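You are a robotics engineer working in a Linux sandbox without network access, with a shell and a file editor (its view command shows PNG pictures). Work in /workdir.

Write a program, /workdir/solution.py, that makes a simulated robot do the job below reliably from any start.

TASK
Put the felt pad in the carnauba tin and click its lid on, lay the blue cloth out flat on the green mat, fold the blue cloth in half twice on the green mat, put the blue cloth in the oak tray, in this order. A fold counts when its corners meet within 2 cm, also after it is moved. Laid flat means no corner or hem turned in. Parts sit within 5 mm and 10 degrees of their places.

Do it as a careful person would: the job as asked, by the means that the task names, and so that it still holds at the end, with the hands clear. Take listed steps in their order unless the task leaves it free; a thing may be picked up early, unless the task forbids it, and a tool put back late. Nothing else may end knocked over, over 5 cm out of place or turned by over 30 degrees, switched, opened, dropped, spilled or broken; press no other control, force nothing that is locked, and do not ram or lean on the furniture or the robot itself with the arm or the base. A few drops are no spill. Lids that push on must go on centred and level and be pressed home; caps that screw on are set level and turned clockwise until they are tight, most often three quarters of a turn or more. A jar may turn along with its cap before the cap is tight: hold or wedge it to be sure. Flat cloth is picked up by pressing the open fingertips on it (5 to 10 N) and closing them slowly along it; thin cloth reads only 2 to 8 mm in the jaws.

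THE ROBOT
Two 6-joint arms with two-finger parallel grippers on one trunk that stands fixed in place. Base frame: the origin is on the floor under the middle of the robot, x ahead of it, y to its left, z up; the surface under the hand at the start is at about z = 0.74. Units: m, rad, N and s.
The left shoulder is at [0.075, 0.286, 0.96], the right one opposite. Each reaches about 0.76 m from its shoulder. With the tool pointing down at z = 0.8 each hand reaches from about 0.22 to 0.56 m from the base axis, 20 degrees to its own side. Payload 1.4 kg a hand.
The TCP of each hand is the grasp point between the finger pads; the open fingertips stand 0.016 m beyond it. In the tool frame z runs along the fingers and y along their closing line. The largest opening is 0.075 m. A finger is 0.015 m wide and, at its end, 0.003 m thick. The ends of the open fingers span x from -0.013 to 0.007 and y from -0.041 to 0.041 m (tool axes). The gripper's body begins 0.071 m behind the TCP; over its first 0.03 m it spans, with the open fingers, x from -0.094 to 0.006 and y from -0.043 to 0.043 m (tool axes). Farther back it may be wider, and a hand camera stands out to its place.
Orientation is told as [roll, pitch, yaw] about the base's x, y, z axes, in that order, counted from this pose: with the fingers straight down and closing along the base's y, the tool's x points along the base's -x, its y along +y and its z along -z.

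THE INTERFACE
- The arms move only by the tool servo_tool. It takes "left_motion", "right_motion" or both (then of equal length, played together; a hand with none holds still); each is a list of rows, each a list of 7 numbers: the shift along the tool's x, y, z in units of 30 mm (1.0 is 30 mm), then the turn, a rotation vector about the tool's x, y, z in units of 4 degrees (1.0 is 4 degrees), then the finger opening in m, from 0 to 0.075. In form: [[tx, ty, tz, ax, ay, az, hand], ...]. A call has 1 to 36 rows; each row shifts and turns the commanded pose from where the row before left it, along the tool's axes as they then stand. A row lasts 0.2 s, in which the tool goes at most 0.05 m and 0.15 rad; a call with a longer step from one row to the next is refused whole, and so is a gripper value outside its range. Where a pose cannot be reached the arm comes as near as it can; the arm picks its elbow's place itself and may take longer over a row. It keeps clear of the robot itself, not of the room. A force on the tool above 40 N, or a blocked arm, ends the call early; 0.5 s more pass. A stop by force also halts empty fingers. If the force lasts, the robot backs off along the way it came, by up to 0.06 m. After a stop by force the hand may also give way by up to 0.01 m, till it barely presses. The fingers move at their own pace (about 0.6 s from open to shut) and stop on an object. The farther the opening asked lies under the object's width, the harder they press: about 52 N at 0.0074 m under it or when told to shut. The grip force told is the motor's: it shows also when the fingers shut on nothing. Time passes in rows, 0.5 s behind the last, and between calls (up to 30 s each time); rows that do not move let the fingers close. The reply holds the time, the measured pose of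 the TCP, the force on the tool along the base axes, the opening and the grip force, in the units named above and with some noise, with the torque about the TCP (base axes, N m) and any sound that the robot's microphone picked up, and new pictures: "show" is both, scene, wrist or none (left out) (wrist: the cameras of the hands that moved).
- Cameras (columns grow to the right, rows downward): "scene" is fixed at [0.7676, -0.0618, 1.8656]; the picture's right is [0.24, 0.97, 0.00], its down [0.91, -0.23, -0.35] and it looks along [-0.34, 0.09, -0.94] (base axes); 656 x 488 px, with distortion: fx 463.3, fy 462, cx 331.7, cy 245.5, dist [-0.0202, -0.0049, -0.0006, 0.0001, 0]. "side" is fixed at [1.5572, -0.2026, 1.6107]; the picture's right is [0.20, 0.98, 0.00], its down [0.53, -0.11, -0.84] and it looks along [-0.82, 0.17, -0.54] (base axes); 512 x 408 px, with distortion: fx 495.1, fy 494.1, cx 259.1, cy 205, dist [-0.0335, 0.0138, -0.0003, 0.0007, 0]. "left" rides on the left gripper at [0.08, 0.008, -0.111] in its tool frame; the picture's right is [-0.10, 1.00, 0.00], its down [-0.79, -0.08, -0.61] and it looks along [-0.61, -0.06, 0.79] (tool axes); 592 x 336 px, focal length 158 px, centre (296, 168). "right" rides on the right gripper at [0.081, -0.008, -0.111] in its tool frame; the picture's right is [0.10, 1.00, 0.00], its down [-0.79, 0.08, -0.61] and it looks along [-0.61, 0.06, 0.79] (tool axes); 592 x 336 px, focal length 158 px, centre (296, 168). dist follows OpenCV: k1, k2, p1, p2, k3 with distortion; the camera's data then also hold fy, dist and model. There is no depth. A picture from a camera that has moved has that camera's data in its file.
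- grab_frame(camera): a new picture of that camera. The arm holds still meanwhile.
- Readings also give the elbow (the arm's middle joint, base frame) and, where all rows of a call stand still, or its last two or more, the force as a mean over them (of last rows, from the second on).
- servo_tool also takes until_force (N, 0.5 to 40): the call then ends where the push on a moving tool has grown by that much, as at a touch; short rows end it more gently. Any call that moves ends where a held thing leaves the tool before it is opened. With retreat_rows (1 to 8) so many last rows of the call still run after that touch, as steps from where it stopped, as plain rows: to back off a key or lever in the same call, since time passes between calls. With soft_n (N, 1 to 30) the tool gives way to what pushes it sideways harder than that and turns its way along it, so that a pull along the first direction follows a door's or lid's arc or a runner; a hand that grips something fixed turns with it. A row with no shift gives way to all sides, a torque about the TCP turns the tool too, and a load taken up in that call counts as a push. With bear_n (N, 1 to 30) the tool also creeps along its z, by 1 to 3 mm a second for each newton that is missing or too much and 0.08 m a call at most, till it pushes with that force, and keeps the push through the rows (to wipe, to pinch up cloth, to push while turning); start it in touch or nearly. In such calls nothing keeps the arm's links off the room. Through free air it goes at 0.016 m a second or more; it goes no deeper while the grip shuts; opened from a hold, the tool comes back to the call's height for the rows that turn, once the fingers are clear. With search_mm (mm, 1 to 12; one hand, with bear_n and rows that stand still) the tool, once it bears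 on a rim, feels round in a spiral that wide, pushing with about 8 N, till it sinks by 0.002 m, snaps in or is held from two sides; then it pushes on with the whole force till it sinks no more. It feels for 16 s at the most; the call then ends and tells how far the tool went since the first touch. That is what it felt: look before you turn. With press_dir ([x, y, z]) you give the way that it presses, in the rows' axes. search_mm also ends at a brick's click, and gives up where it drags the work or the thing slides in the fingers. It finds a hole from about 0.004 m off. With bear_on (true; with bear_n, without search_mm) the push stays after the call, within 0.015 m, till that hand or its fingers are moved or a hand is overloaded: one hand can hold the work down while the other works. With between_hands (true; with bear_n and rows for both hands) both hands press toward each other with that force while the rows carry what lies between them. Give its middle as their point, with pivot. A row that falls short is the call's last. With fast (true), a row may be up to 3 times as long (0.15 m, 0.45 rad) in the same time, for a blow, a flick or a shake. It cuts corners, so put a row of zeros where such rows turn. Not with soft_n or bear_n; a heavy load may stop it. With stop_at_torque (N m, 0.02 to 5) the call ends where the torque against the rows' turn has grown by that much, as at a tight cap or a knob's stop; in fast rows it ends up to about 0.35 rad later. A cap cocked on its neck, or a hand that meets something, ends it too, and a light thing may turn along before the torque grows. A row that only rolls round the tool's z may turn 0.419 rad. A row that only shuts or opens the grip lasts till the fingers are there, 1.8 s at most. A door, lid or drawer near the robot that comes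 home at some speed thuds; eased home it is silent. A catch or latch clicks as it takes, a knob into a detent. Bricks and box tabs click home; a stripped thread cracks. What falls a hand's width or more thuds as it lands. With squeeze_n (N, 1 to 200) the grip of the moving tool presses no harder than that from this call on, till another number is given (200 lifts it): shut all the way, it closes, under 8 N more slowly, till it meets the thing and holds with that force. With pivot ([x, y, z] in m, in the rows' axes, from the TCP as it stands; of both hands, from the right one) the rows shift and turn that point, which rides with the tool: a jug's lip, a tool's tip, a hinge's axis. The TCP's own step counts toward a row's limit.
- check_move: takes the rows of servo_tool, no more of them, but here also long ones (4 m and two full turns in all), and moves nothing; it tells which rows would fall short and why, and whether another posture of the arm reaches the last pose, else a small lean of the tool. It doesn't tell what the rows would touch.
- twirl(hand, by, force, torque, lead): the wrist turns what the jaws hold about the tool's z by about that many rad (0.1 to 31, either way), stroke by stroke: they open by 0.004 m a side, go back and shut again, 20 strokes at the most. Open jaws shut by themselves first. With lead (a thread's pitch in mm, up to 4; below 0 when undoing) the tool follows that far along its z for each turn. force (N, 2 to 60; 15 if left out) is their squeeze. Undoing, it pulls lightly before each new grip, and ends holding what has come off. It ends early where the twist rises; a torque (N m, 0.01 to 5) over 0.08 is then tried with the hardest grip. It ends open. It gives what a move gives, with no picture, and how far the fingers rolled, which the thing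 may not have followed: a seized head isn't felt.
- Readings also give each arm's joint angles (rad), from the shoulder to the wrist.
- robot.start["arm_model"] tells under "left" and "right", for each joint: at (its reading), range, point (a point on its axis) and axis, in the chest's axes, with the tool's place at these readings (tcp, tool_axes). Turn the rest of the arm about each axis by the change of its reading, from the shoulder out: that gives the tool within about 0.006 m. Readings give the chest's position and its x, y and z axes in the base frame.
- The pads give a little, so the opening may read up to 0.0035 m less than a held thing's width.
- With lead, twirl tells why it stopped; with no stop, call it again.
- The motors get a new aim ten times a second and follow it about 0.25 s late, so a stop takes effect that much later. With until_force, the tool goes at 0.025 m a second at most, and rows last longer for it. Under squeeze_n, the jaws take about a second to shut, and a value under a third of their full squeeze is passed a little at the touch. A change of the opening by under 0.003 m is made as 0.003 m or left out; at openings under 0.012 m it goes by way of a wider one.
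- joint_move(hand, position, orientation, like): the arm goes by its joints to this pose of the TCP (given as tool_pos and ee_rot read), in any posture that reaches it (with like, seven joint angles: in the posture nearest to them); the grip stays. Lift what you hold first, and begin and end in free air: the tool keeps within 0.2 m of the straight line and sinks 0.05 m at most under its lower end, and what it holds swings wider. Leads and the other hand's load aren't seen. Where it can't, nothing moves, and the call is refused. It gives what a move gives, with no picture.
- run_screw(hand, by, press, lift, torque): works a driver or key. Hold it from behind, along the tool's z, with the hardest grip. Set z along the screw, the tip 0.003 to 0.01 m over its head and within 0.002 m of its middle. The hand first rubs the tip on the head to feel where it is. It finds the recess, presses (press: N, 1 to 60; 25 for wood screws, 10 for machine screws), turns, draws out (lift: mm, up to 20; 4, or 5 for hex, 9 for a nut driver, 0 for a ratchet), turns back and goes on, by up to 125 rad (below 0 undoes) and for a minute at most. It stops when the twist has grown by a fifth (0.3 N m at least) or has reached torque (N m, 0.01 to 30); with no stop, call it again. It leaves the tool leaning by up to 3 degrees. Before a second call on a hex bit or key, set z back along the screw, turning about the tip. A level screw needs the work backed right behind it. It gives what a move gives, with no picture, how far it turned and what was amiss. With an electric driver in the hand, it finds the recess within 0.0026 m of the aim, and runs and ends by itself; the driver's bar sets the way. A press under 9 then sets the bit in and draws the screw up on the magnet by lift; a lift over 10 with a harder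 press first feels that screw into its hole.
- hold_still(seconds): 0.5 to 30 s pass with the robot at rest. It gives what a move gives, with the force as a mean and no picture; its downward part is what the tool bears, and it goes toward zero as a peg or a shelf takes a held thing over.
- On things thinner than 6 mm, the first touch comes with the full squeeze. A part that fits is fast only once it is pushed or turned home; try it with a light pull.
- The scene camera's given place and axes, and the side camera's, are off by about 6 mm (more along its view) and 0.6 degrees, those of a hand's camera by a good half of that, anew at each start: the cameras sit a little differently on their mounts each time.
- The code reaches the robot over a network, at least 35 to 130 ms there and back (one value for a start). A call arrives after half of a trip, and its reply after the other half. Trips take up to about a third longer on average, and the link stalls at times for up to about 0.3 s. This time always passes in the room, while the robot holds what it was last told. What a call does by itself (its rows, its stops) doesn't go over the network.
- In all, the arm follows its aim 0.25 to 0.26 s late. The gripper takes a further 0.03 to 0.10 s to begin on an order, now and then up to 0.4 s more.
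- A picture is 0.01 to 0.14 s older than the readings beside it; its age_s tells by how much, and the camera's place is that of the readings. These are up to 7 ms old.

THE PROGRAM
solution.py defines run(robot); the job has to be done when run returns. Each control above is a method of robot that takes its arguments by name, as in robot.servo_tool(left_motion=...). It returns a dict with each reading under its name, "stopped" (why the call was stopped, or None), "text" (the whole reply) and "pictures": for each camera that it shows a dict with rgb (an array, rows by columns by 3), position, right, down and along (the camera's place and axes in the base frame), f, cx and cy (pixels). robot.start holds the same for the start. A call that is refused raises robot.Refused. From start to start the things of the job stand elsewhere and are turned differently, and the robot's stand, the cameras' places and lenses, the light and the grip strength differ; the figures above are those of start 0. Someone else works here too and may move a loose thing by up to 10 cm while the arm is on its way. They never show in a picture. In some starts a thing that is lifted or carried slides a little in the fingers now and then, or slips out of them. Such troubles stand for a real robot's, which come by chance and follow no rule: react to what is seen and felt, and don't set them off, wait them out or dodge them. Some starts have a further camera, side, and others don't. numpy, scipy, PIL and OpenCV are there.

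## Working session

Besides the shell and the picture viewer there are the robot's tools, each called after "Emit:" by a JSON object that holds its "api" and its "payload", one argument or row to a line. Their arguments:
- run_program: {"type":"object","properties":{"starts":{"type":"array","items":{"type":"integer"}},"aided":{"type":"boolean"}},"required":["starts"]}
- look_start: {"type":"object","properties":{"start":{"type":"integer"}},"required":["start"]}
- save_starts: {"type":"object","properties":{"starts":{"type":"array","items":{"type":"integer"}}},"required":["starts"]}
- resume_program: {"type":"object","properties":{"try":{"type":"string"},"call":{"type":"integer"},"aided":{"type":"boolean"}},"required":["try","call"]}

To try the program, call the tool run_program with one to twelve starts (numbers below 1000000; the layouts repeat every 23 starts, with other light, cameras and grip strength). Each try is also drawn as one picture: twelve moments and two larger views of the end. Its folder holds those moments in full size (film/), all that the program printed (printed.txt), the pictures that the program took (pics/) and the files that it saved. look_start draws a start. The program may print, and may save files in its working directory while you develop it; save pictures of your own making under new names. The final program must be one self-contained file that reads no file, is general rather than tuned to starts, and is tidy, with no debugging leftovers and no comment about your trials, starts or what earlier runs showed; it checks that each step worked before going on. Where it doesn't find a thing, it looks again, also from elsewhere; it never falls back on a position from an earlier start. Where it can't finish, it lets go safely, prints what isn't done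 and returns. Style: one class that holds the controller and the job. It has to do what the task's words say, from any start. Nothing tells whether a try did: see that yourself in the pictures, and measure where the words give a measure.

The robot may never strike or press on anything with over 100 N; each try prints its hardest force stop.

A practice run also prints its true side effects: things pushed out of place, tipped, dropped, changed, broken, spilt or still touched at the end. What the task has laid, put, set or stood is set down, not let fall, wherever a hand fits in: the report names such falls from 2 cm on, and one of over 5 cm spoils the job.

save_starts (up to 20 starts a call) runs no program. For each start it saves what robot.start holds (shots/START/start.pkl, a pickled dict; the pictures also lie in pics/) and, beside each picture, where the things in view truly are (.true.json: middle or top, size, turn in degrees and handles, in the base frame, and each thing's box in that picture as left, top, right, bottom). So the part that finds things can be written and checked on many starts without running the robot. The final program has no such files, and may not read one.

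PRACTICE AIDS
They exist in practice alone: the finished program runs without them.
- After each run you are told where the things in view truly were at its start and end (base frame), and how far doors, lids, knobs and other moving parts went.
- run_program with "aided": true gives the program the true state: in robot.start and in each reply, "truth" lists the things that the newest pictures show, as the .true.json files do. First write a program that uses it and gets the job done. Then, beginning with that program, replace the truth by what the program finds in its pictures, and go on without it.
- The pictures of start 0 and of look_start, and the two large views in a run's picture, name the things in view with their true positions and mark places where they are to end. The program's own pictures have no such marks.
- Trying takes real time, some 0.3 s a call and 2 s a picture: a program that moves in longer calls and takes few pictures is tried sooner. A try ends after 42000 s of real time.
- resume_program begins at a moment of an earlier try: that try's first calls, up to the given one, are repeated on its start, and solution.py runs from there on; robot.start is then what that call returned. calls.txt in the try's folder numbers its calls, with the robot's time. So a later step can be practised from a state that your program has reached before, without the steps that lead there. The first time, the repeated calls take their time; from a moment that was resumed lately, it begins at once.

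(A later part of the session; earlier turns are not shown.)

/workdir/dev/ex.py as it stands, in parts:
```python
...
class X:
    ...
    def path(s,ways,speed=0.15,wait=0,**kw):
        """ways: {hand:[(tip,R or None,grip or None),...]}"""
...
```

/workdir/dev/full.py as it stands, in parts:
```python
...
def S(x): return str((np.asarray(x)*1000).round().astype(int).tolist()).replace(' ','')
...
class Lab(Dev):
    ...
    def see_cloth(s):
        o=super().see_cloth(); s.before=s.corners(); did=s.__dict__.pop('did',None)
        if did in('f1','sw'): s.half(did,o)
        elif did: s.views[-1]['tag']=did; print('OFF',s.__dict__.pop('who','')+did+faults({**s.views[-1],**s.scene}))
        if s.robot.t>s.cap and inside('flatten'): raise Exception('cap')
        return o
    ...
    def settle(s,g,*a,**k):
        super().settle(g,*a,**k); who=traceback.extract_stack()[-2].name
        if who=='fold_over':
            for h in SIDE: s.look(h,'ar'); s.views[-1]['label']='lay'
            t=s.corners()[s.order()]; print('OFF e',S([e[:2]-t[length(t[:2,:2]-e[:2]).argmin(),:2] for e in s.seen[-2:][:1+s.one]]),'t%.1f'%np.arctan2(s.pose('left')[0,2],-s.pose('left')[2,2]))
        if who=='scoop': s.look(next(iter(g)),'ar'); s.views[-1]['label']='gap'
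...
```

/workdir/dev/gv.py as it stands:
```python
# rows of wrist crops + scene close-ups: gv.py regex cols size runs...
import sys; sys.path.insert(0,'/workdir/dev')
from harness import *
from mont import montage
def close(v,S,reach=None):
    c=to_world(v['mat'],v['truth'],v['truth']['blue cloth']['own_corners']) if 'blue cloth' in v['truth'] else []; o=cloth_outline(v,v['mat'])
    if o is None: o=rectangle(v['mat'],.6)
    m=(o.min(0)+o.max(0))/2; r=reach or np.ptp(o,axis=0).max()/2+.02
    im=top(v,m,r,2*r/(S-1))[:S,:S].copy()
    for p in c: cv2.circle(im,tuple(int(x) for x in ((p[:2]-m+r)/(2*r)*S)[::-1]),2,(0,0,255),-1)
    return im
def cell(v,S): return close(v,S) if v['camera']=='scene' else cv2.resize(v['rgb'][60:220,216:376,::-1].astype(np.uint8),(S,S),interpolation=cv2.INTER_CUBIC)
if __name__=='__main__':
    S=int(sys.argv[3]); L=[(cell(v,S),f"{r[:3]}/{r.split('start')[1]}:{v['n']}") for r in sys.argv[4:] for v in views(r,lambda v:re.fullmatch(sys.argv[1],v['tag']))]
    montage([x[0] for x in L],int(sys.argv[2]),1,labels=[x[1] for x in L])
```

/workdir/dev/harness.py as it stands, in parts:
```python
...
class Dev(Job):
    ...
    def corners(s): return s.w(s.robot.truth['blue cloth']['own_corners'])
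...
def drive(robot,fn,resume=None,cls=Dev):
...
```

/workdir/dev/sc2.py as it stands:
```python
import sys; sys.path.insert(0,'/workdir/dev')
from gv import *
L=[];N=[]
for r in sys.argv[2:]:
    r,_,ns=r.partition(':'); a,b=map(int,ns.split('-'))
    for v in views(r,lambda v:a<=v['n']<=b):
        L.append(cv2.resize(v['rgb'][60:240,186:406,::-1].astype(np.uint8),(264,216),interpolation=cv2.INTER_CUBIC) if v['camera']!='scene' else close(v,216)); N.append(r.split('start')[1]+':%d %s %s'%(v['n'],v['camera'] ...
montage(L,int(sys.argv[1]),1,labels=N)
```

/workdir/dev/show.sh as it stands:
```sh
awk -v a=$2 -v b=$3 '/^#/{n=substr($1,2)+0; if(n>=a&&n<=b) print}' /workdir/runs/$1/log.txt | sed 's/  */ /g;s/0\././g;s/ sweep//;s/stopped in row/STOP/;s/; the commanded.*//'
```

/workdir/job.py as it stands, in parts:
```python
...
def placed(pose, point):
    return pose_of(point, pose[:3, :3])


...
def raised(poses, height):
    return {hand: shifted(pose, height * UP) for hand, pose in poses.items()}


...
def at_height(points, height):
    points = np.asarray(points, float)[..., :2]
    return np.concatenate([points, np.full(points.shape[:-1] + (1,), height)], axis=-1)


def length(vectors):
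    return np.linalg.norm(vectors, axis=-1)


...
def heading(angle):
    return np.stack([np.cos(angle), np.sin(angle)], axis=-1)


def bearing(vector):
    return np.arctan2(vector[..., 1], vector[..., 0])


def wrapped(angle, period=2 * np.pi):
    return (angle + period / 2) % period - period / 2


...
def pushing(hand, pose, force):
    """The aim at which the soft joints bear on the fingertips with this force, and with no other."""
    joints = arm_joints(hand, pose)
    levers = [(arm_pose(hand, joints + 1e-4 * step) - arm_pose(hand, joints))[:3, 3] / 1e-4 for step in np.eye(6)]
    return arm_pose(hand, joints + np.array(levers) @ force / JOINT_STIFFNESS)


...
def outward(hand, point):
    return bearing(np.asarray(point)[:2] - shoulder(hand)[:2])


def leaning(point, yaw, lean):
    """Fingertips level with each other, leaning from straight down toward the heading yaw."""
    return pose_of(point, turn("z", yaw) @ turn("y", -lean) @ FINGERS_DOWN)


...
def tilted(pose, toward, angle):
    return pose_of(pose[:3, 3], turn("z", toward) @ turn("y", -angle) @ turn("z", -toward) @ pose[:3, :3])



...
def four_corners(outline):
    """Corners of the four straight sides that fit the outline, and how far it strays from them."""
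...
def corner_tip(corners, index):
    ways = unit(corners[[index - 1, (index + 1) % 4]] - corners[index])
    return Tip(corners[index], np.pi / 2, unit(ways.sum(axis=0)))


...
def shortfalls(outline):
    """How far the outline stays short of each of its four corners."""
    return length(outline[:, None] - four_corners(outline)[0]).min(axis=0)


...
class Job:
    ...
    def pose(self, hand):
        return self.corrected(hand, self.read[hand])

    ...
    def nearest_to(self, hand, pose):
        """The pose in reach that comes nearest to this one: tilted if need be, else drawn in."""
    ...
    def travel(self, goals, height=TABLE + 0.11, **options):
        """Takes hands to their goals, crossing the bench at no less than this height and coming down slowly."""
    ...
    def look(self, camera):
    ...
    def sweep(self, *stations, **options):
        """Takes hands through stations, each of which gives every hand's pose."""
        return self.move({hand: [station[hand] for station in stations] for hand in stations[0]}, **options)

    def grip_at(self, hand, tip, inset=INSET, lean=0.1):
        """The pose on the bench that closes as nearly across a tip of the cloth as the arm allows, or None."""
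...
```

View /workdir/view/m.png

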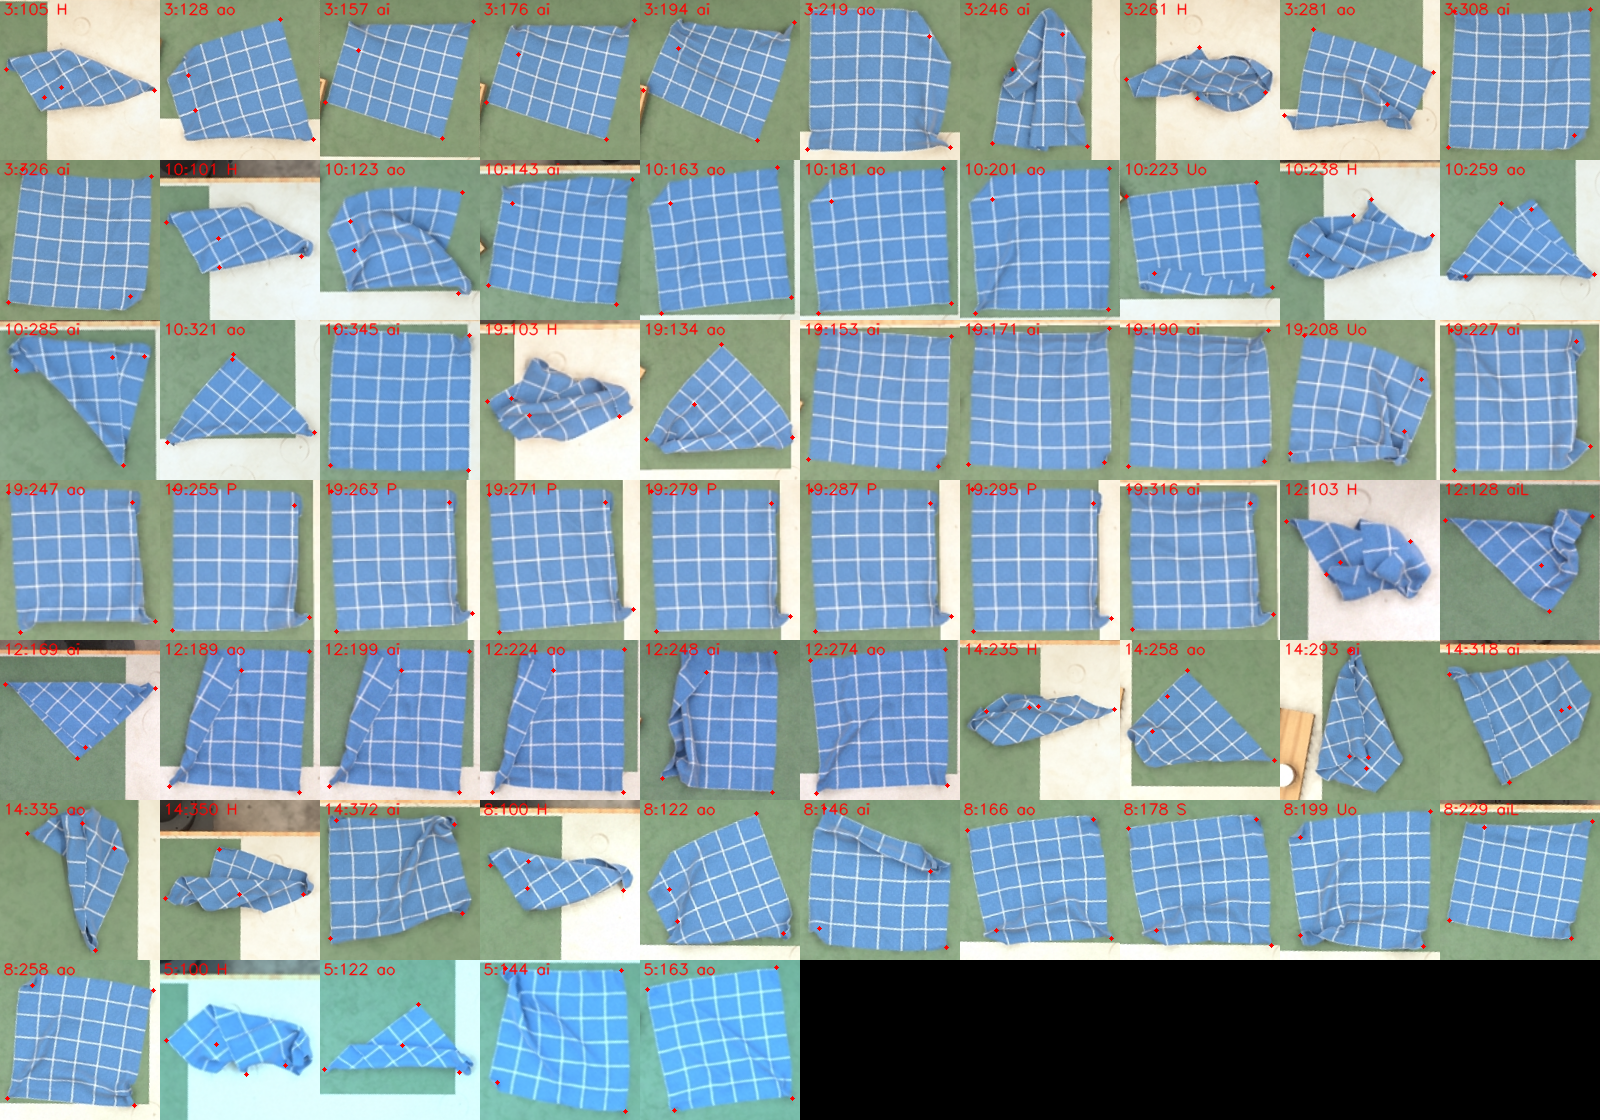

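```bash
cd /workdir && cat > dev/dr.py <<'E'
from full import *
class Dr(Lab):
    def drag(s,hand,a,b,pin,force=3,lean=.2,op=0.0):
        o=OTHER[hand]; P=lambda h,p,l=.2:s.nearest_to(h,leaning(at_height(p,TABLE+.003),outward(h,p),l))
        st={hand:P(hand,a,lean),o:P(o,pin)}
        s.travel(raised(st,.025),opening=op); s.settle(raised(st,.025),within=.003,tries=1)
        s.sweep(st,{hand:pushing(hand,st[hand],-force*UP),o:pushing(o,st[o],-12*UP)},rows=2)
        W=np.linspace(a,b,13)
        for i in range(3):
            s.go(hand,*(pushing(hand,P(hand,p,lean),-force*UP) for p in W[4*i+1:4*i+5]),speed=.06); s.look(hand,'dr'); print('OFF',S(s.corners()-s.tip(hand)))
        s.sweep(raised({h:s.pose(h) for h in SIDE},.04)); s.did='D'; return s.see_cloth()
E
cat > solution.py <<'E'
import sys; sys.path.insert(0,'/workdir/dev')
from dr import *
def ex(j):
    j.see_cloth(); a=j.corners()[1,:2]+[.012,-.012]
    j.drag('right',a,a+[0,-.17],np.array([a[0],.12]))
def run(robot): drive(robot,ex,resume=('190_start14',172),cls=Dr)
E
```

```text
(no output)
```

Emit:
{"api": "resume_program", "payload": {
  "try": "190_start14",
  "call": 172,
  "aided": true
}}

```text
start 14: the program ran to its end; ended at 297 s after 13 calls; force stops 0; side effects: none; picture: runs/192_start14/film.png
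truly, at the start (base frame, m): felt pad middle [0.479, -0.42, 0.757], turned 168.0 degrees; carnauba tin lid middle [0.444, -0.275, 0.765], turned 78.0 degrees; blue cloth middle [0.562, 0.357, 0.758], its own corners [[0.541, 0.427, 0.741], [0.474, 0.355, 0.743], [0.642, 0.36, 0.741], [0.65, 0.439, 0.741]], 23% lying open; green mat top [0.52, 0.02, 0.74], turned -90.0 degrees; oak tray top [0.455, -0.437, 0.748], turned 168.0 degrees; oak tray middle [0.464, -0.396, 0.756], turned 168.0 degrees; carnauba wax tin middle [0.537, -0.296, 0.769], turned 168.0 degrees
truly, at the end (base frame, m): carnauba tin lid middle [0.643, -0.287, 0.787], turned 49.0 degrees; blue cloth middle [0.523, -0.01, 0.742], its own corners [[0.691, -0.161, 0.743], [0.416, -0.121, 0.746], [0.36, 0.151, 0.741], [0.684, 0.139, 0.744]], 95% lying open; green mat top [0.52, 0.02, 0.74], turned -90.0 degrees; oak tray top [0.566, -0.432, 0.748], turned 170.0 degrees
 real 31 cpu 1
```

```bash
cd /workdir; grep -E '^OFF|RESULT|drag' runs/192_*/log.txt | cut -c1-230; python dev/sc2.py 6 192_start14:0-999
```

```text
OFF 30ao39(71o./28o.)
#174 t282+5.4 drag l[0.395 0.121 0.771] F[ 0 -1  1] w0.0 g38 r[ 0.395 -0.043  0.772] F[-2 -1  1] w0.0 g40 
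#177 t286+2.2 drag r[ 0.395 -0.088  0.743] F[1 2 4] w0.0 g40 
OFF [[288,-43,-2],[-11,16,6],[-38,234,-2],[285,218,1]]
#179 t289+2.4 drag r[ 0.396 -0.144  0.744] F[2 3 3] w0.0 g40 
OFF [[281,32,2],[6,16,2],[-39,289,-3],[283,274,0]]
#181 t291+2.3 drag r[ 0.394 -0.199  0.742] F[-1  2  4] w0.0 g40 
OFF [[290,31,2],[16,71,4],[-36,345,-1],[286,328,2]]
OFF D27(73o./18o.)
RESULT None
```

View /workdir/view/m.png

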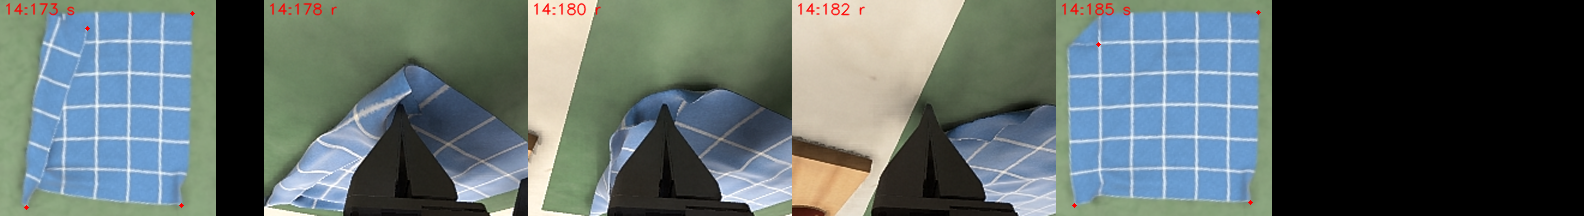

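```bash
cd /workdir && cat > solution.py <<'E'
import sys; sys.path.insert(0,'/workdir/dev')
from dr import *
def ex(j):
    o=j.see_cloth()
    for k in range(2):
        c=four_corners(o)[0]; t=corner_tip(c,0); a=j.corners()[1,:2]-.006*t.inward
        if length(a-t.place)<.008: break
        j.drag('right',a,t.place-.025*t.inward,t.place+.22*t.inward); o=j.see_cloth()
def run(robot): drive(robot,ex,resume=('192_start14',184),cls=Dr)
E
tail -3 runs/192_start14/calls.txt | cut -c1-100
```

```text
183 292.1 s servo_tool
184 296.8 s servo_tool
185 296.8 s grab_frame
```

```bash
cd /workdir && cat > solution.py <<'E'
import sys; sys.path.insert(0,'/workdir/dev')
from dr import *
def ex(j):
    j.see_cloth(); a=j.corners()[1,:2]+[.012,-.012]
    o=j.drag('right',a,a+[0,-.17],np.array([a[0],.12]))
    for k in range(3):
        c=four_corners(o)[0]; t=corner_tip(c,0); a=j.corners()[1,:2]-.006*t.inward
        if length(a-t.place)<.008: break
        o=j.drag('right',a,t.place-.025*t.inward,t.place+.24*t.inward)
def run(robot): drive(robot,ex,resume=('190_start14',172),cls=Dr)
E
```

```text
(no output)
```

Emit:
{"api": "resume_program", "payload": {
  "try": "190_start14",
  "call": 172,
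  "aided": true
}}

```text
start 14: the program ran to its end; ended at 355 s after 49 calls; force stops 0; side effects: none; picture: runs/193_start14/film.png
truly, at the start (base frame, m): felt pad middle [0.479, -0.42, 0.757], turned 168.0 degrees; carnauba tin lid middle [0.444, -0.275, 0.765], turned 78.0 degrees; blue cloth middle [0.562, 0.357, 0.758], its own corners [[0.541, 0.427, 0.741], [0.474, 0.355, 0.743], [0.642, 0.36, 0.741], [0.65, 0.439, 0.741]], 23% lying open; green mat top [0.52, 0.02, 0.74], turned -90.0 degrees; oak tray top [0.455, -0.437, 0.748], turned 168.0 degrees; oak tray middle [0.464, -0.396, 0.756], turned 168.0 degrees; carnauba wax tin middle [0.537, -0.296, 0.769], turned 168.0 degrees
truly, at the end (base frame, m): carnauba tin lid middle [0.643, -0.287, 0.787], turned 49.0 degrees; blue cloth middle [0.508, -0.009, 0.743], its own corners [[0.67, -0.161, 0.745], [0.385, -0.141, 0.75], [0.343, 0.142, 0.741], [0.669, 0.141, 0.744]], 91% lying open; green mat top [0.52, 0.02, 0.74], turned -90.0 degrees; oak tray top [0.566, -0.432, 0.748], turned 170.0 degrees
 real 110 cpu 2
```

```bash
cd /workdir; grep -E '^OFF|RESULT' runs/193_*/log.txt | cut -c1-230; python dev/sc2.py 5 193_start14:185-999
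```

```text
OFF 30ao39(71o./28o.)
OFF [[288,-42,-2],[-11,18,1],[-39,235,-2],[285,218,1]]
OFF [[290,-23,1],[0,19,1],[-38,288,-3],[285,273,0]]
OFF [[291,33,4],[6,58,18],[-36,344,-1],[287,329,2]]
OFF D20(54o./21o.)
OFF [[295,-17,1],[6,9,-2],[-33,295,-3],[292,289,1]]
OFF [[295,-10,1],[3,13,-2],[-26,294,-3],[300,301,-1]]
OFF [[317,10,3],[31,35,24],[-6,312,-2],[320,320,0]]
OFF D14(27o./..)
OFF [[296,-13,2],[7,9,-2],[-28,290,-3],[297,295,-1]]
OFF [[303,-5,2],[7,8,-1],[-21,301,-3],[304,303,-1]]
OFF [[319,11,4],[31,38,9],[-4,318,-1],[321,319,1]]
OFF D12(33o./..)
OFF [[300,-9,1],[2,5,-3],[-25,296,-3],[300,293,-1]]
OFF [[301,-3,0],[1,5,-4],[-21,303,-4],[304,304,-1]]
OFF [[317,12,3],[34,40,7],[-6,317,-2],[319,320,1]]
OFF D14(32o./..)
RESULT None
```

View /workdir/view/m.png

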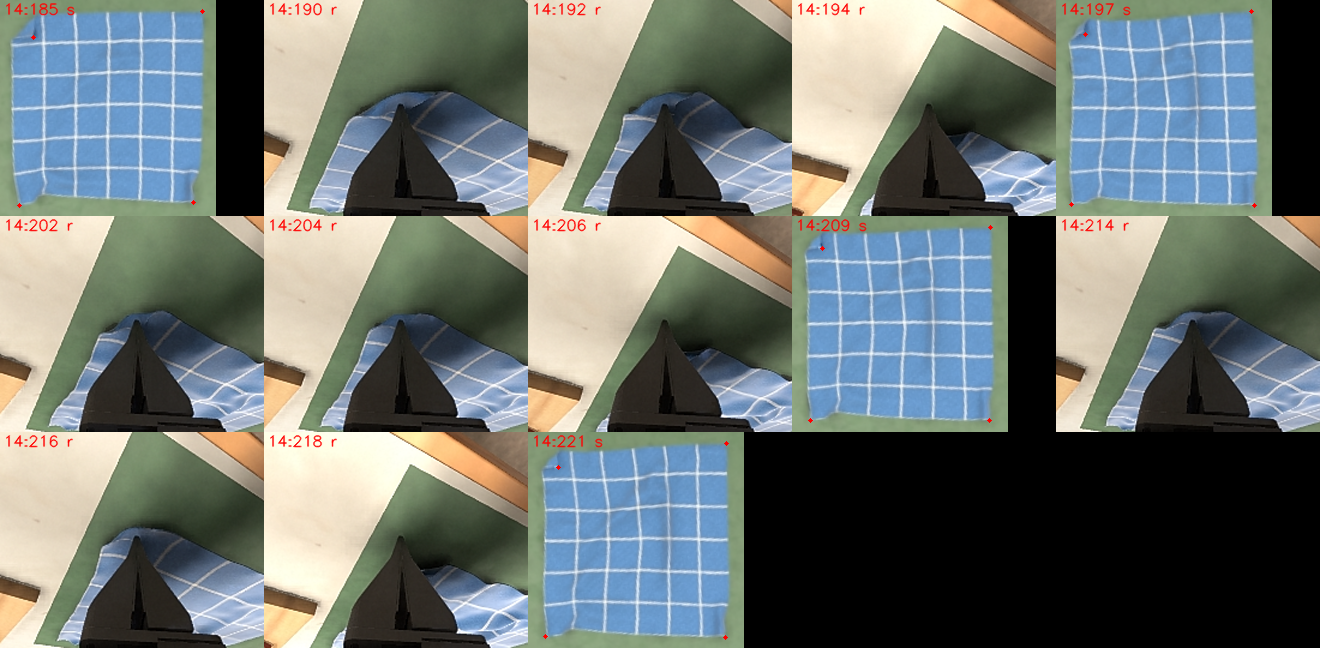

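```bash
cd /workdir && cat >> dev/dr.py <<'E'
    def flip(s,outline,index,pin=True):
        corners,short=four_corners(outline)[0],shortfalls(outline)[index]; hand='right' if index<2 else 'left'; o=OTHER[hand]
        tip=corner_tip(corners,index); way,out=bearing(-tip.inward),outward(hand,tip.place)
        def P(inset,h):
            point=at_height(tip.place+inset*tip.inward,TABLE+h)
            pose=s.nearest_to(hand,tilted(leaning(point+at_height(.015*heading(way),.014),out+wrapped(way+np.pi/2-out,np.pi),.1),way,.7))
            y=pose[:3,1]*np.sign(pose[2,1]); return placed(pose,point+(PINCH/2+.003)*y)
        pn=s.grip_at(o,corner_tip(corners,3-index),.06)
        st={hand:P(2*short+.02,.004),o:pn}
        s.travel(raised(st,.025),opening=PINCH); s.sweep({hand:P(2*short+.02,.008),o:pushing(o,pn,-8*UP)},rows=3); s.settle({hand:P(2*short+.02,.006)},tries=2)
        for ps in [P(2*short+.012,.004),P(1.5*short,.004)],[P(short,.004)],[P(.5*short,.008)],[P(.3*short,.004),pushing(hand,P(.3*short,.002),-5*UP)],[P(.3*short,.04)]:
            s.go(hand,*ps,speed=.05); s.look(hand,'dr'); y=s.pose(hand)[:3,1]; f=s.tip(hand)-.022*y*np.sign(y[2]); T=s.corners(); T=T[length(T-f).argmin()]
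            print('OFF',S([(T-f)[:2]@tip.inward,(T-f)[:2]@heading(way+np.pi/2),T[2]-TABLE,f[2]-TABLE]))
        s.sweep(raised({h:s.pose(h) for h in SIDE},.04)); s.did='D'; return s.see_cloth()
E
cat > solution.py <<'E'
import sys; sys.path.insert(0,'/workdir/dev')
from dr import *
def ex(j):
    o=j.see_cloth()
    for k in range(2):
        if shortfalls(o)[0]>.008: o=j.flip(o,0)
def run(robot): drive(robot,ex,resume=('193_start14',184),cls=Dr)
E
```

```text
(no output)
```

Emit:
{"api": "resume_program", "payload": {
  "try": "193_start14",
  "call": 184,
  "aided": true
}}

```text
start 14: the program ran to its end; ended at 316 s after 17 calls; force stops 0; side effects: none; picture: runs/194_start14/film.png
truly, at the start (base frame, m): felt pad middle [0.479, -0.42, 0.757], turned 168.0 degrees; carnauba tin lid middle [0.444, -0.275, 0.765], turned 78.0 degrees; blue cloth middle [0.562, 0.357, 0.758], its own corners [[0.541, 0.427, 0.741], [0.474, 0.355, 0.743], [0.642, 0.36, 0.741], [0.65, 0.439, 0.741]], 23% lying open; green mat top [0.52, 0.02, 0.74], turned -90.0 degrees; oak tray top [0.455, -0.437, 0.748], turned 168.0 degrees; oak tray middle [0.464, -0.396, 0.756], turned 168.0 degrees; carnauba wax tin middle [0.537, -0.296, 0.769], turned 168.0 degrees
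truly, at the end (base frame, m): carnauba tin lid middle [0.643, -0.287, 0.787], turned 49.0 degrees; blue cloth middle [0.522, -0.011, 0.742], its own corners [[0.691, -0.16, 0.745], [0.366, -0.174, 0.752], [0.361, 0.151, 0.741], [0.685, 0.137, 0.744]], 97% lying open; green mat top [0.52, 0.02, 0.74], turned -90.0 degrees; oak tray top [0.566, -0.432, 0.748], turned 170.0 degrees
 real 30 cpu 1
```

```bash
cd /workdir; grep -E '^OFF|RESULT' runs/194_*/log.txt | cut -c1-230; python dev/sc2.py 7 194_start14:185-999
```

```text
OFF D20(54o./21o.)
OFF [7,3,21,3]
OFF [9,1,26,3]
OFF [-18,3,8,7]
OFF [-17,3,1,1]
OFF [-10,2,13,37]
OFF D16(../20o.)
RESULT None
```

View /workdir/view/m.png

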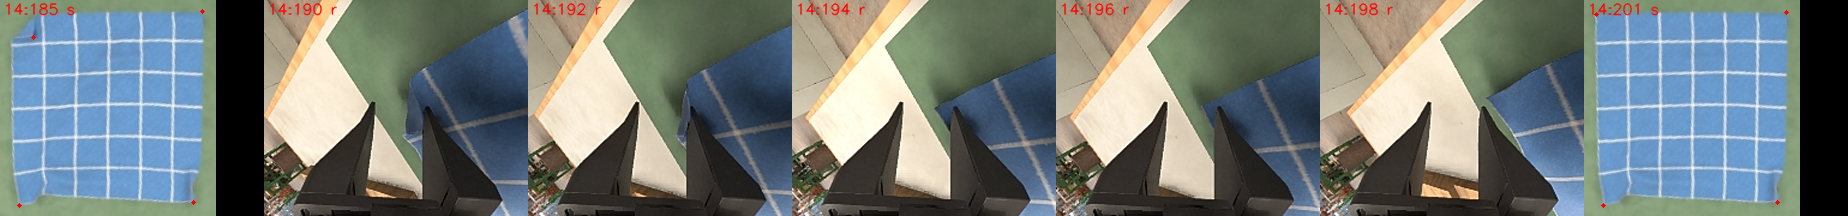

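```bash
cd /workdir && sed -n '/def plan_bench/,/^    def slide_tray/p' src/60_tray.py; sed -n '/def slide_tray/,$p' src/60_tray.py | head -50; grep -A8 "def by_wall" src/*.py | cut -d- -f2-
```

```text
    def plan_bench(self):
        """Chooses where the tray stands during the work, and over which corner of its well the cloth will come."""
        reach = from_frame(self.tray, list(product((-TRAY_OUTER, TRAY_LEDGE), (-TRAY_OUTER, TRAY_OUTER))))
        away = min(0, self.spot[1] - CLOTH / 2 - 0.045 - reach[:, 1].max())
        plans = []
        for corner, hindrance in ((-1, 0.6), (1, 0.15), (3, 0.0), (5, 0.0)):
            way = self.tray[2] + corner * np.pi / 4
            start = self.tray[0] + RUN_UP * np.cos(way)
            ahead = np.clip(start, max(self.mat[0] - 0.12, 0.35), 0.6) - start
            plans.append((abs(wrapped(way - np.pi / 2)) + hindrance + 4 * abs(ahead), ahead, corner * np.pi / 4))
        _, ahead, self.entry = min(plans)
        to_bench_edge = min(0, self.mat[0] - MAT / 2 - 0.015 - reach[:, 0].min())
        return self.tray + [max(ahead, to_bench_edge), away, 0]

    # ------------------------------------------------------------ pad, tin and lid

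    def spy(self, view, thing, near, reach):
        """The middle of the top of pad or lid, if it shows near a place."""
        for within in (reach, 0.02):
            on_tin = thing is LID and length(near - self.tin) < 0.02
            level = SEAT if on_tin else level_at(self.tray, near)
            near = find_round(view, thing, near, within, level, thing.look)
            if near is None:
                return None
        return at_height(near, level + thing.height)

    def seek(self, thing):
        middle = from_frame(self.tray, [0.07, 0])
        for view in self.views_of(middle, 0.16):
            top = self.spy(view, thing, middle, 0.3)
            if top is not None:
                return top
        raise RuntimeError(f"the {thing.name} was not found")

    def views_of_tin(self):
        for height in (0.035, 0.06):
            above = self.reaching("right", at_height(self.tin, RIM + height), 0.2)
            if above is None:
                raise RuntimeError("the tin is out of reach")
            self.travel({"right": above}, height=above[2, 3], opening=OPEN, rest=1)
            yield self.look("right")

    def seek_tin(self):
        """Finds the open tin on the tray's ledge, and measures its place from close by."""
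        ledge = from_frame(self.tray, [(TRAY_OUTER + TRAY_LEDGE) / 2, 0])
        for view in self.views_of(ledge, 0.16):
            self.tin = find_round(view, TIN, ledge, 0.12, LEDGE_TOP, TIN.look)
            for close in () if self.tin is None else self.views_of_tin():
                place = find_round(close, TIN, self.tin, 0.03, LEDGE_TOP, TIN.look)
                if place is not None:
                    self.tin = place
                    return
        raise RuntimeError("the tin was not found")

    def grip_round(self, top, opening):
        """The pose at a round thing's top that keeps the fingers off tin and walls, with a lean that suits the tin."""
        def cramped(twist):
            fingers = rectangle(np.r_[top[:2], outward("right", top) + twist], (0.024, opening + 0.01))
            walls = abs(abs(into_frame(self.tray, fingers)).max(axis=1) - TRAY_WALL) - 0.005
            return 0.002 * abs(twist) - min(walls.min(), length(fingers - self.tin).min() - 0.034, 0.006)

        twists = sorted(np.arange(-1.5, 1.6, 0.25), key=cramped)
        for twist_at_tin, twist, lean in product((0, -0.4, -0.8, 0.8), twists, np.arange(0.1, 0.8, 0.04)):
            grip = leaning(top, outward("right", top) + twist, lean)
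            at_tin = leaning(at_height(self.tin, SEAT), outward("right", self.tin) + twist_at_tin, lean)
            if all(self.can_reach("right", shifted(pose, up * UP)) for pose in (grip, at_tin) for up in (-0.02, 0.05)):
                return grip, at_tin
        raise RuntimeError("a part lies out of reach")

    def fetch(self, thing):
        """Picks pad or lid up once it stays where it was seen; the pose that holds it on the tin's seat, or None."""
        top, opening = self.seek(thing), 2 * thing.radius + 0.016
        for _ in range(5):
            grip, at_tin = self.grip_round(top, opening)
            self.travel({"right": shifted(grip, 0.012 * UP)}, height=TRAY_TOP + 0.045, opening=opening, rest=2)
            seen, top = top, self.spy(self.look("right"), thing, top[:2], 0.12)
            if top is None:
                top = self.seek(thing)
            elif length(top - seen) < 0.008:
                break
        else:
            return None
        self.settle({"right": placed(grip, top + 0.005 * UP)})
        self.settle({"right": placed(grip, top - thing.bite * UP)}, tries=2)
        self.go("right", None, opening=0.0, squeeze_n=thing.squeeze)
        depth = top[2] - self.tip("right")[2]
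        if self.holds(thing):
            self.go("right", placed(grip, at_height(top, max(top[2], TRAY_TOP + thing.height))), speed=0.1)
        if self.holds(thing):
            return shifted(at_tin, (thing.height - depth) * UP)
        self.let_go("right", opening=opening)
        return None

    def holds(self, thing):
        return -0.011 < self.width("right") - 2 * thing.radius < 0.005

    def bring(self, thing, seated):
        """Carries pad or lid over the tin; the seated pose, corrected for how it sits in the fingers, or None."""
        above = shifted(seated, 0.02 * UP)
        self.go("right", shifted(above, at_height(0.06 * unit(self.tip("right")[:2] - self.tin), 0)), above,
                speed=0.1, rest=1)
        view = self.look("right")
        tip = self.tip("right")
        middle = find_round(view, thing, tip, thing.radius / 2, tip[2] + SEAT - seated[2, 3], "felt", "metal")
        if not self.holds(thing):
            self.let_go("right", opening=OPEN)
            return None
        return seated if middle is None else shifted(seated, at_height(tip[:2] - middle, 0))

    def release_pad(self, seated):
        """Feels for the tin's mouth with the pad, and lets go as low as the fingers can still open over the rim."""
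        for miss in FEELING:
            at_rim = placed(seated, at_height(from_frame(np.r_[seated[:2, 3], yaw_of(seated)], 1.5 * miss), RIM))
            self.settle({"right": shifted(at_rim, 0.016 * UP)}, within=0.001)
            self.settle({"right": shifted(at_rim, 0.005 * UP)}, tries=2)
            if self.tip("right")[2] < RIM + 0.009:
                break
        for height in (0.009, 0.013, 0.017):
            self.go("right", None, opening=0.048)
            if self.width("right") > 0.045:
                break
            self.go("right", None, opening=0.0)
            self.settle({"right": shifted(at_rim, height * UP)}, tries=2)
        self.withdraw("right")

    def pad_is_seated(self):
        return any(find_round(view, PAD, self.tin, 0.008, WAX, PAD.look) is not None for view in self.views_of_tin())

    def stroke_rim(self, angle):
        """Passes the shut fingers over the tin from one side, so that a pad that caught on its rim tips in."""
        over = self.nearest_to("right", leaning(at_height(self.tin, RIM + 0.007), outward("right", self.tin), 0.1))
        beside = shifted(over, at_height(0.055 * heading(yaw_of(over) + angle), 0))
        self.travel({"right": beside}, opening=0.0)
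        self.go("right", over, speed=0.04)

    def put_pad_in_tin(self):
        self.seek_tin()
        for _ in range(6):
            seated = self.fetch(PAD)
            seated = None if seated is None else self.bring(PAD, seated)
            if seated is not None:
                self.release_pad(seated)
            for angle in np.pi * np.array([0, 1, 0.5, -0.5, 0]):
                if self.pad_is_seated():
                    return
                if seated is not None:
                    self.stroke_rim(angle)
        raise RuntimeError("the pad would not go into the tin")

    def seat_lid(self, seated):
        """Hooks the tilted lid over the tin's near rim and rolls it level; tells whether it sank onto its seat."""
        yaw, middle = yaw_of(seated), at_height(self.tin, SEAT + LID.height / 2)

        def held(out, up, tilt=0.0):
            swing = tilted(pose_of(middle, np.eye(3)), yaw, tilt) @ shifted(seated, -middle)
            return shifted(swing, at_height(out * heading(yaw), up))

        self.go("right", held(-0.008, 0.027, 0.33))
        self.settle({"right": held(-0.008, 0.012, 0.33)})
        self.settle({"right": held(0.003, 0.011, 0.33)})
        self.go("right", held(0.008, 0.001), held(0.0, -0.005), rows=6, rest=1)
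        return self.tip("right")[2] < seated[2, 3] + 0.004

    def press_home(self):
        """Bears down harder and harder until a click is heard, then eases off."""
        pose = self.pose("right")
        for force in range(9, 46, 4):
            if self.clicked or not self.go("right", pushing("right", pose, -force * UP), rows=2):
                break
        self.go("right", pose, rows=3)

    def put_lid_on(self):
        for _ in range(5):
            seated, self.clicked = self.fetch(LID), False
            for miss in FEELING:
                aim = None if seated is None else self.bring(LID, seated)
                if aim is None:
                    break
                if self.seat_lid(shifted(aim, turn("z", yaw_of(aim)) @ at_height(miss, 0))) or self.clicked:
                    self.press_home()
                if self.clicked:
                    break
                self.go("right", shifted(aim, 0.03 * UP), speed=0.08)
            else:
                in_well = shifted(seated, at_height(self.tray[:2] - self.tin, TRAY_FLOOR - SEAT))
                self.travel({"right": self.nearest_to("right", in_well)}, height=RIM + 0.03, speed=0.1)
            self.let_go("right", opening=OPEN)
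            if self.clicked and any(self.spy(view, LID, self.tin, 0.02) is not None for view in self.views_of_tin()):
                return
        raise RuntimeError("the lid would not click on")

    def slide_tray(self, goal):
        """Slides the tray over the bench into this frame."""
        for within in (0.012, 0.016, 0.02, 0.028, 0.036):
            if length(goal[:2] - self.tray[:2]) < within and abs(wrapped(goal[2] - self.tray[2])) < 6 * within:
                return
            start, end = self.wall_grip(goal)
            self.travel({"right": shifted(start, 0.025 * UP)}, opening=0.028)
            self.settle({"right": shifted(start, 0.025 * UP)}, within=0.003)
            self.go("right", start, speed=0.08)
            self.go("right", None, opening=0.0, squeeze_n=200)
            if self.width("right") > 0.004:
                self.go("right", end, speed=0.06, rest=2)
                self.go("right", shifted(end, np.clip(end[:3, 3] - self.tip("right"), -0.04, 0.04)), speed=0.06)
                self.go("right", self.pose("right"))
            self.let_go("right", opening=0.024)
            self.see_tray(goal[:2])
        raise RuntimeError("the tray would not slide")

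    def plan_bench(self):
        """Chooses where the tray stands during the work, and over which corner of its well the cloth will come."""
        reach = from_frame(self.tray, list(product((-TRAY_OUTER, TRAY_LEDGE), (-TRAY_OUTER, TRAY_OUTER))))
        away = min(0, self.spot[1] - CLOTH / 2 - 0.045 - reach[:, 1].max())
        plans = []
        for corner, hindrance in ((-1, 0.6), (1, 0.15), (3, 0.0), (5, 0.0)):
            way = self.tray[2] + corner * np.pi / 4
            start = self.tray[0] + RUN_UP * np.cos(way)
            ahead = np.clip(start, max(self.mat[0] - 0.12, 0.35), 0.6) - start
            plans.append((abs(wrapped(way - np.pi / 2)) + hindrance + 4 * abs(ahead), ahead, corner * np.pi / 4))
        _, ahead, self.entry = min(plans)
        to_bench_edge = min(0, self.mat[0] - MAT / 2 - 0.015 - reach[:, 0].min())
        return self.tray + [max(ahead, to_bench_edge), away, 0]

    # ------------------------------------------------------------ pad, tin and lid

    def spy(self, view, thing, near, reach):
        """The middle of the top of pad or lid, if it shows near a place."""
        for within in (reach, 0.02):
            on_tin = thing is LID and length(near - self.tin) < 0.02
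            level = SEAT if on_tin else level_at(self.tray, near)
            near = find_round(view, thing, near, within, level, thing.look)
            if near is None:
                return None
        return at_height(near, level + thing.height)

    def seek(self, thing):
        middle = from_frame(self.tray, [0.07, 0])
        for view in self.views_of(middle, 0.16):
            top = self.spy(view, thing, middle, 0.3)
            if top is not None:
                return top
src/40_tray_vision.py:def by_wall(tray, place):
    """Whether fingers at this place would meet the tray's walls or ledge."""
    return beyond_tray(tray, place) < 0.03 and abs(into_frame(tray, place)).max() > TRAY_INNER - 0.03


def find_tray(view, mat):
    """The tray's frame (the middle of its well, heading for its ledge); None unless most of it shows."""
    places, offset = grid(mat[:2] - [0, 0.15], 0.6, 0.004), (TRAY_LEDGE - TRAY_OUTER) / 2
    colour = from_above(view, "blue", places, LEDGE_TOP)
```

```bash
cd /workdir && sh dev/show.sh 190_start9 184 196 | cut -c1-150; echo; sh dev/show.sh 190_start9 276 298 | grep -v aim_here | cut -c1-150; echo;  sh dev/show.sh 190_start18 158 178 | grep -v aim_here| cut -c1-150; echo; sh dev/show.sh 189_start16 184 199 | grep -v aim_here| cut -c1-150
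```

```text
#184 t324+1.0 settle l[.42 .04 .755] F[0 0 1] w61.0 g0 
#187 t325+1.0 l[.418 .039 .759] F[-1 2 1] w61.0 g0 r[ .422 -.246 .757] F[2 0 1] w61.0 g0 
#188 t326+1.0 settle l[.421 .039 .76 ] F[-1 0 0] w61.0 g0 
#189 t327+1.0 settle l[.422 .039 .757] F[0 0 0] w61.0 g0 
#190 t328+1.4 l[.42 .039 .743] F[1 0 8] w61.0 g0 r[ .421 -.246 .741] F[0 0 8] w6.8 g0 
#191 t332+3.8 l[.42 .039 .743] F[ 1 -1 9] w12.0 g0 r[ .419 -.246 .741] F[-1 1 9] w7.8 g0 
#192 t333+1.5 l[.419 .038 .743] F[-1 0 9] w4.5 g0 r[ .42 -.246 .741] F[ 0 -1 9] w4.8 g0 
#193 t335+1.3 l[.419 .039 .743] F[0 1 9] w2.8 g8 r[ .42 -.246 .741] F[0 1 8] w2.8 g11 
#194 t335+.8 l[.42 .039 .745] F[-1 0 2] w2.8 g8 r[ .421 -.246 .742] F[-1 0 2] w2.8 g11 
#195 t336+1.0 l[.419 .038 .758] F[ 0 -1 -1] w2.8 g8 r[ .419 -.246 .756] F[0 0 0] w2.8 g11 

#278 t504+1.0 l[.447 .041 .762] F[-3 1 0] w6.8 g0 r[ .449 -.244 .757] F[-1 0 0] w61.0 g0 
#279 t506+1.0 settle l[.448 .042 .759] F[0 0 0] w6.8 g0 
#280 t506+1.0 settle l[.447 .043 .756] F[0 0 0] w6.8 g0 
#281 t508+1.4 l[.446 .041 .743] F[-1 1 6] w6.8 g0 r[ .449 -.243 .741] F[ 1 -1 7] w6.8 g0 
#282 t512+4.6 l[.446 .041 .743] F[-1 0 8] w9.0 g18 r[ .447 -.244 .741] F[ 0 0 10] w7.8 g0 
#283 t514+1.5 r[ .448 -.244 .741] F[-1 0 8] w5.0 g0 
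#284 t516+1.5 r[ .448 -.244 .741] F[-1 1 8] w2.8 g13 
#285 t517+1.6 l[.447 .04 .745] F[ 1 -2 -1] w7.6 g0 r[ .449 -.245 .742] F[1 0 1] w2.8 g12 STOP 1 (left hand): the held thing left the tool
#288 t520+.8 l[.448 .041 .744] F[ 2 -2 1] w7.6 g0 r[ .449 -.244 .742] F[0 0 0] w2.8 g13 
#289 t521+1.4 l[.449 .041 .745] F[ 1 -2 1] w4.5 g3 
#290 t522+1.0 l[.446 .042 .755] F[ 0 -1 -1] w5.0 g0 r[ .447 -.245 .757] F[ 2 0 -1] w2.8 g13 
#291 t523+1.3 l[.449 .039 .76 ] F[0 1 1] w7.6 g0 
#292 t524+1.0 settle l[.449 .038 .758] F[ 1 -1 0] w7.6 g0 
#293 t525+1.0 settle l[.448 .038 .756] F[ 0 0 -1] w7.6 g0 
#294 t527+1.4 l[.449 .039 .743] F[ 2 -1 9] w7.6 g0 
#295 t531+4.5 l[.449 .038 .742] F[-1 1 11] w1.4 g29 
#296 t532+.8 l[.451 .038 .745] F[ 3 -1 1] w1.4 g28 
#297 t533+1.0 l[.447 .041 .755] F[-1 0 0] w1.1 g29 

#160 t250+.8 l[.467 .071 .759] F[ 1 -3 0] w61.0 g0 r[ .477 -.218 .759] F[-1 0 0] w61.0 g0 
#161 t250+1.0 settle l[.468 .069 .759] F[1 1 0] w61.0 g0 r[ .478 -.218 .758] F[-2 0 0] w61.0 g0 
#162 t251+.9 settle l[.469 .069 .758] F[0 0 1] w61.0 g0 r[ .478 -.217 .757] F[0 0 0] w61.0 g0 
#163 t253+1.6 l[.468 .069 .742] F[-1 2 9] w61.0 g0 r[ .478 -.217 .741] F[ 0 1 12] w61.0 g0 
#164 t261+8.4 l[.464 .069 .742] F[ 1 0 10] w1.2 g20 r[ .476 -.218 .741] F[-1 1 12] w6.9 g2 
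#165 t262+1.0 r[ .475 -.218 .741] F[ 1 0 10] w5.1 g0 
#166 t264+1.4 r[ .475 -.219 .741] F[-1 0 10] w2.9 g8 
#167 t265+.9 l[.466 .068 .744] F[ 3 -2 1] w9.8 g18 r[ .476 -.22 .743] F[1 1 0] w2.9 g7 
#168 t266+1.3 l[.466 .07 .756] F[0 0 0] w7.2 g0 r[ .475 -.219 .755] F[ 0 0 -1] w2.9 g7 STOP 2 (left hand): the held thing left the tool
#171 t268+.8 l[.466 .069 .759] F[ 3 -1 -1] w7.2 g0 r[ .475 -.218 .757] F[0 0 0] w2.9 g8 
#172 t269+.7 l[.468 .066 .762] F[0 0 0] w71.0 g0 
#173 t270+1.0 settle l[.467 .065 .757] F[0 0 1] w71.0 g0 
#174 t271+1.3 l[.466 .065 .741] F[ 1 0 10] w7.9 g0 
#175 t274+3.0 l[.465 .065 .741] F[-1 0 10] w9.8 g17 
#176 t275+.7 l[.466 .066 .743] F[0 0 3] w9.8 g16 
#177 t276+1.0 l[.465 .067 .756] F[ 0 0 -1] w9.6 g16 

#185 t327+1.0 l[.537 .029 .754] F[ 4 -2 -1] w6.8 g0 r[ .533 -.256 .759] F[-1 0 0] w6.8 g0 
#186 t328+.9 settle l[.537 .027 .755] F[-1 -1 0] w6.8 g0 r[ .537 -.255 .761] F[-4 0 0] w6.8 g0 
#187 t329+1.0 settle r[ .538 -.256 .758] F[0 0 0] w6.8 g0 
#188 t330+1.5 l[.538 .029 .741] F[2 0 8] w6.8 g0 r[ .534 -.255 .742] F[-2 -1 9] w6.8 g0 
#189 t339+8.5 l[.542 .028 .74 ] F[0 0 8] w9.0 g12 r[ .534 -.255 .742] F[-1 1 9] w7.4 g1 
#190 t340+1.3 r[ .534 -.255 .742] F[ 0 -1 8] w5.1 g0 
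#191 t342+1.5 r[ .534 -.255 .742] F[0 0 8] w2.9 g14 
#192 t343+1.1 l[.54 .026 .744] F[2 0 0] w8.0 g0 r[ .535 -.256 .743] F[0 0 0] w2.9 g13 STOP 2 (left hand): the held thing left the tool
#195 t345+.8 l[.539 .026 .743] F[ 4 -2 0] w8.0 g0 r[ .535 -.257 .743] F[0 0 1] w2.9 g13 
#196 t347+1.5 l[.539 .027 .745] F[0 2 1] w3.8 g1 
#197 t348+1.5 l[.539 .027 .744] F[ 0 -1 0] w2.9 g16 
#198 t349+1.0 l[.535 .029 .751] F[-1 0 0] w2.9 g17 r[ .534 -.258 .756] F[ 2 1 -1] w2.9 g13 
```

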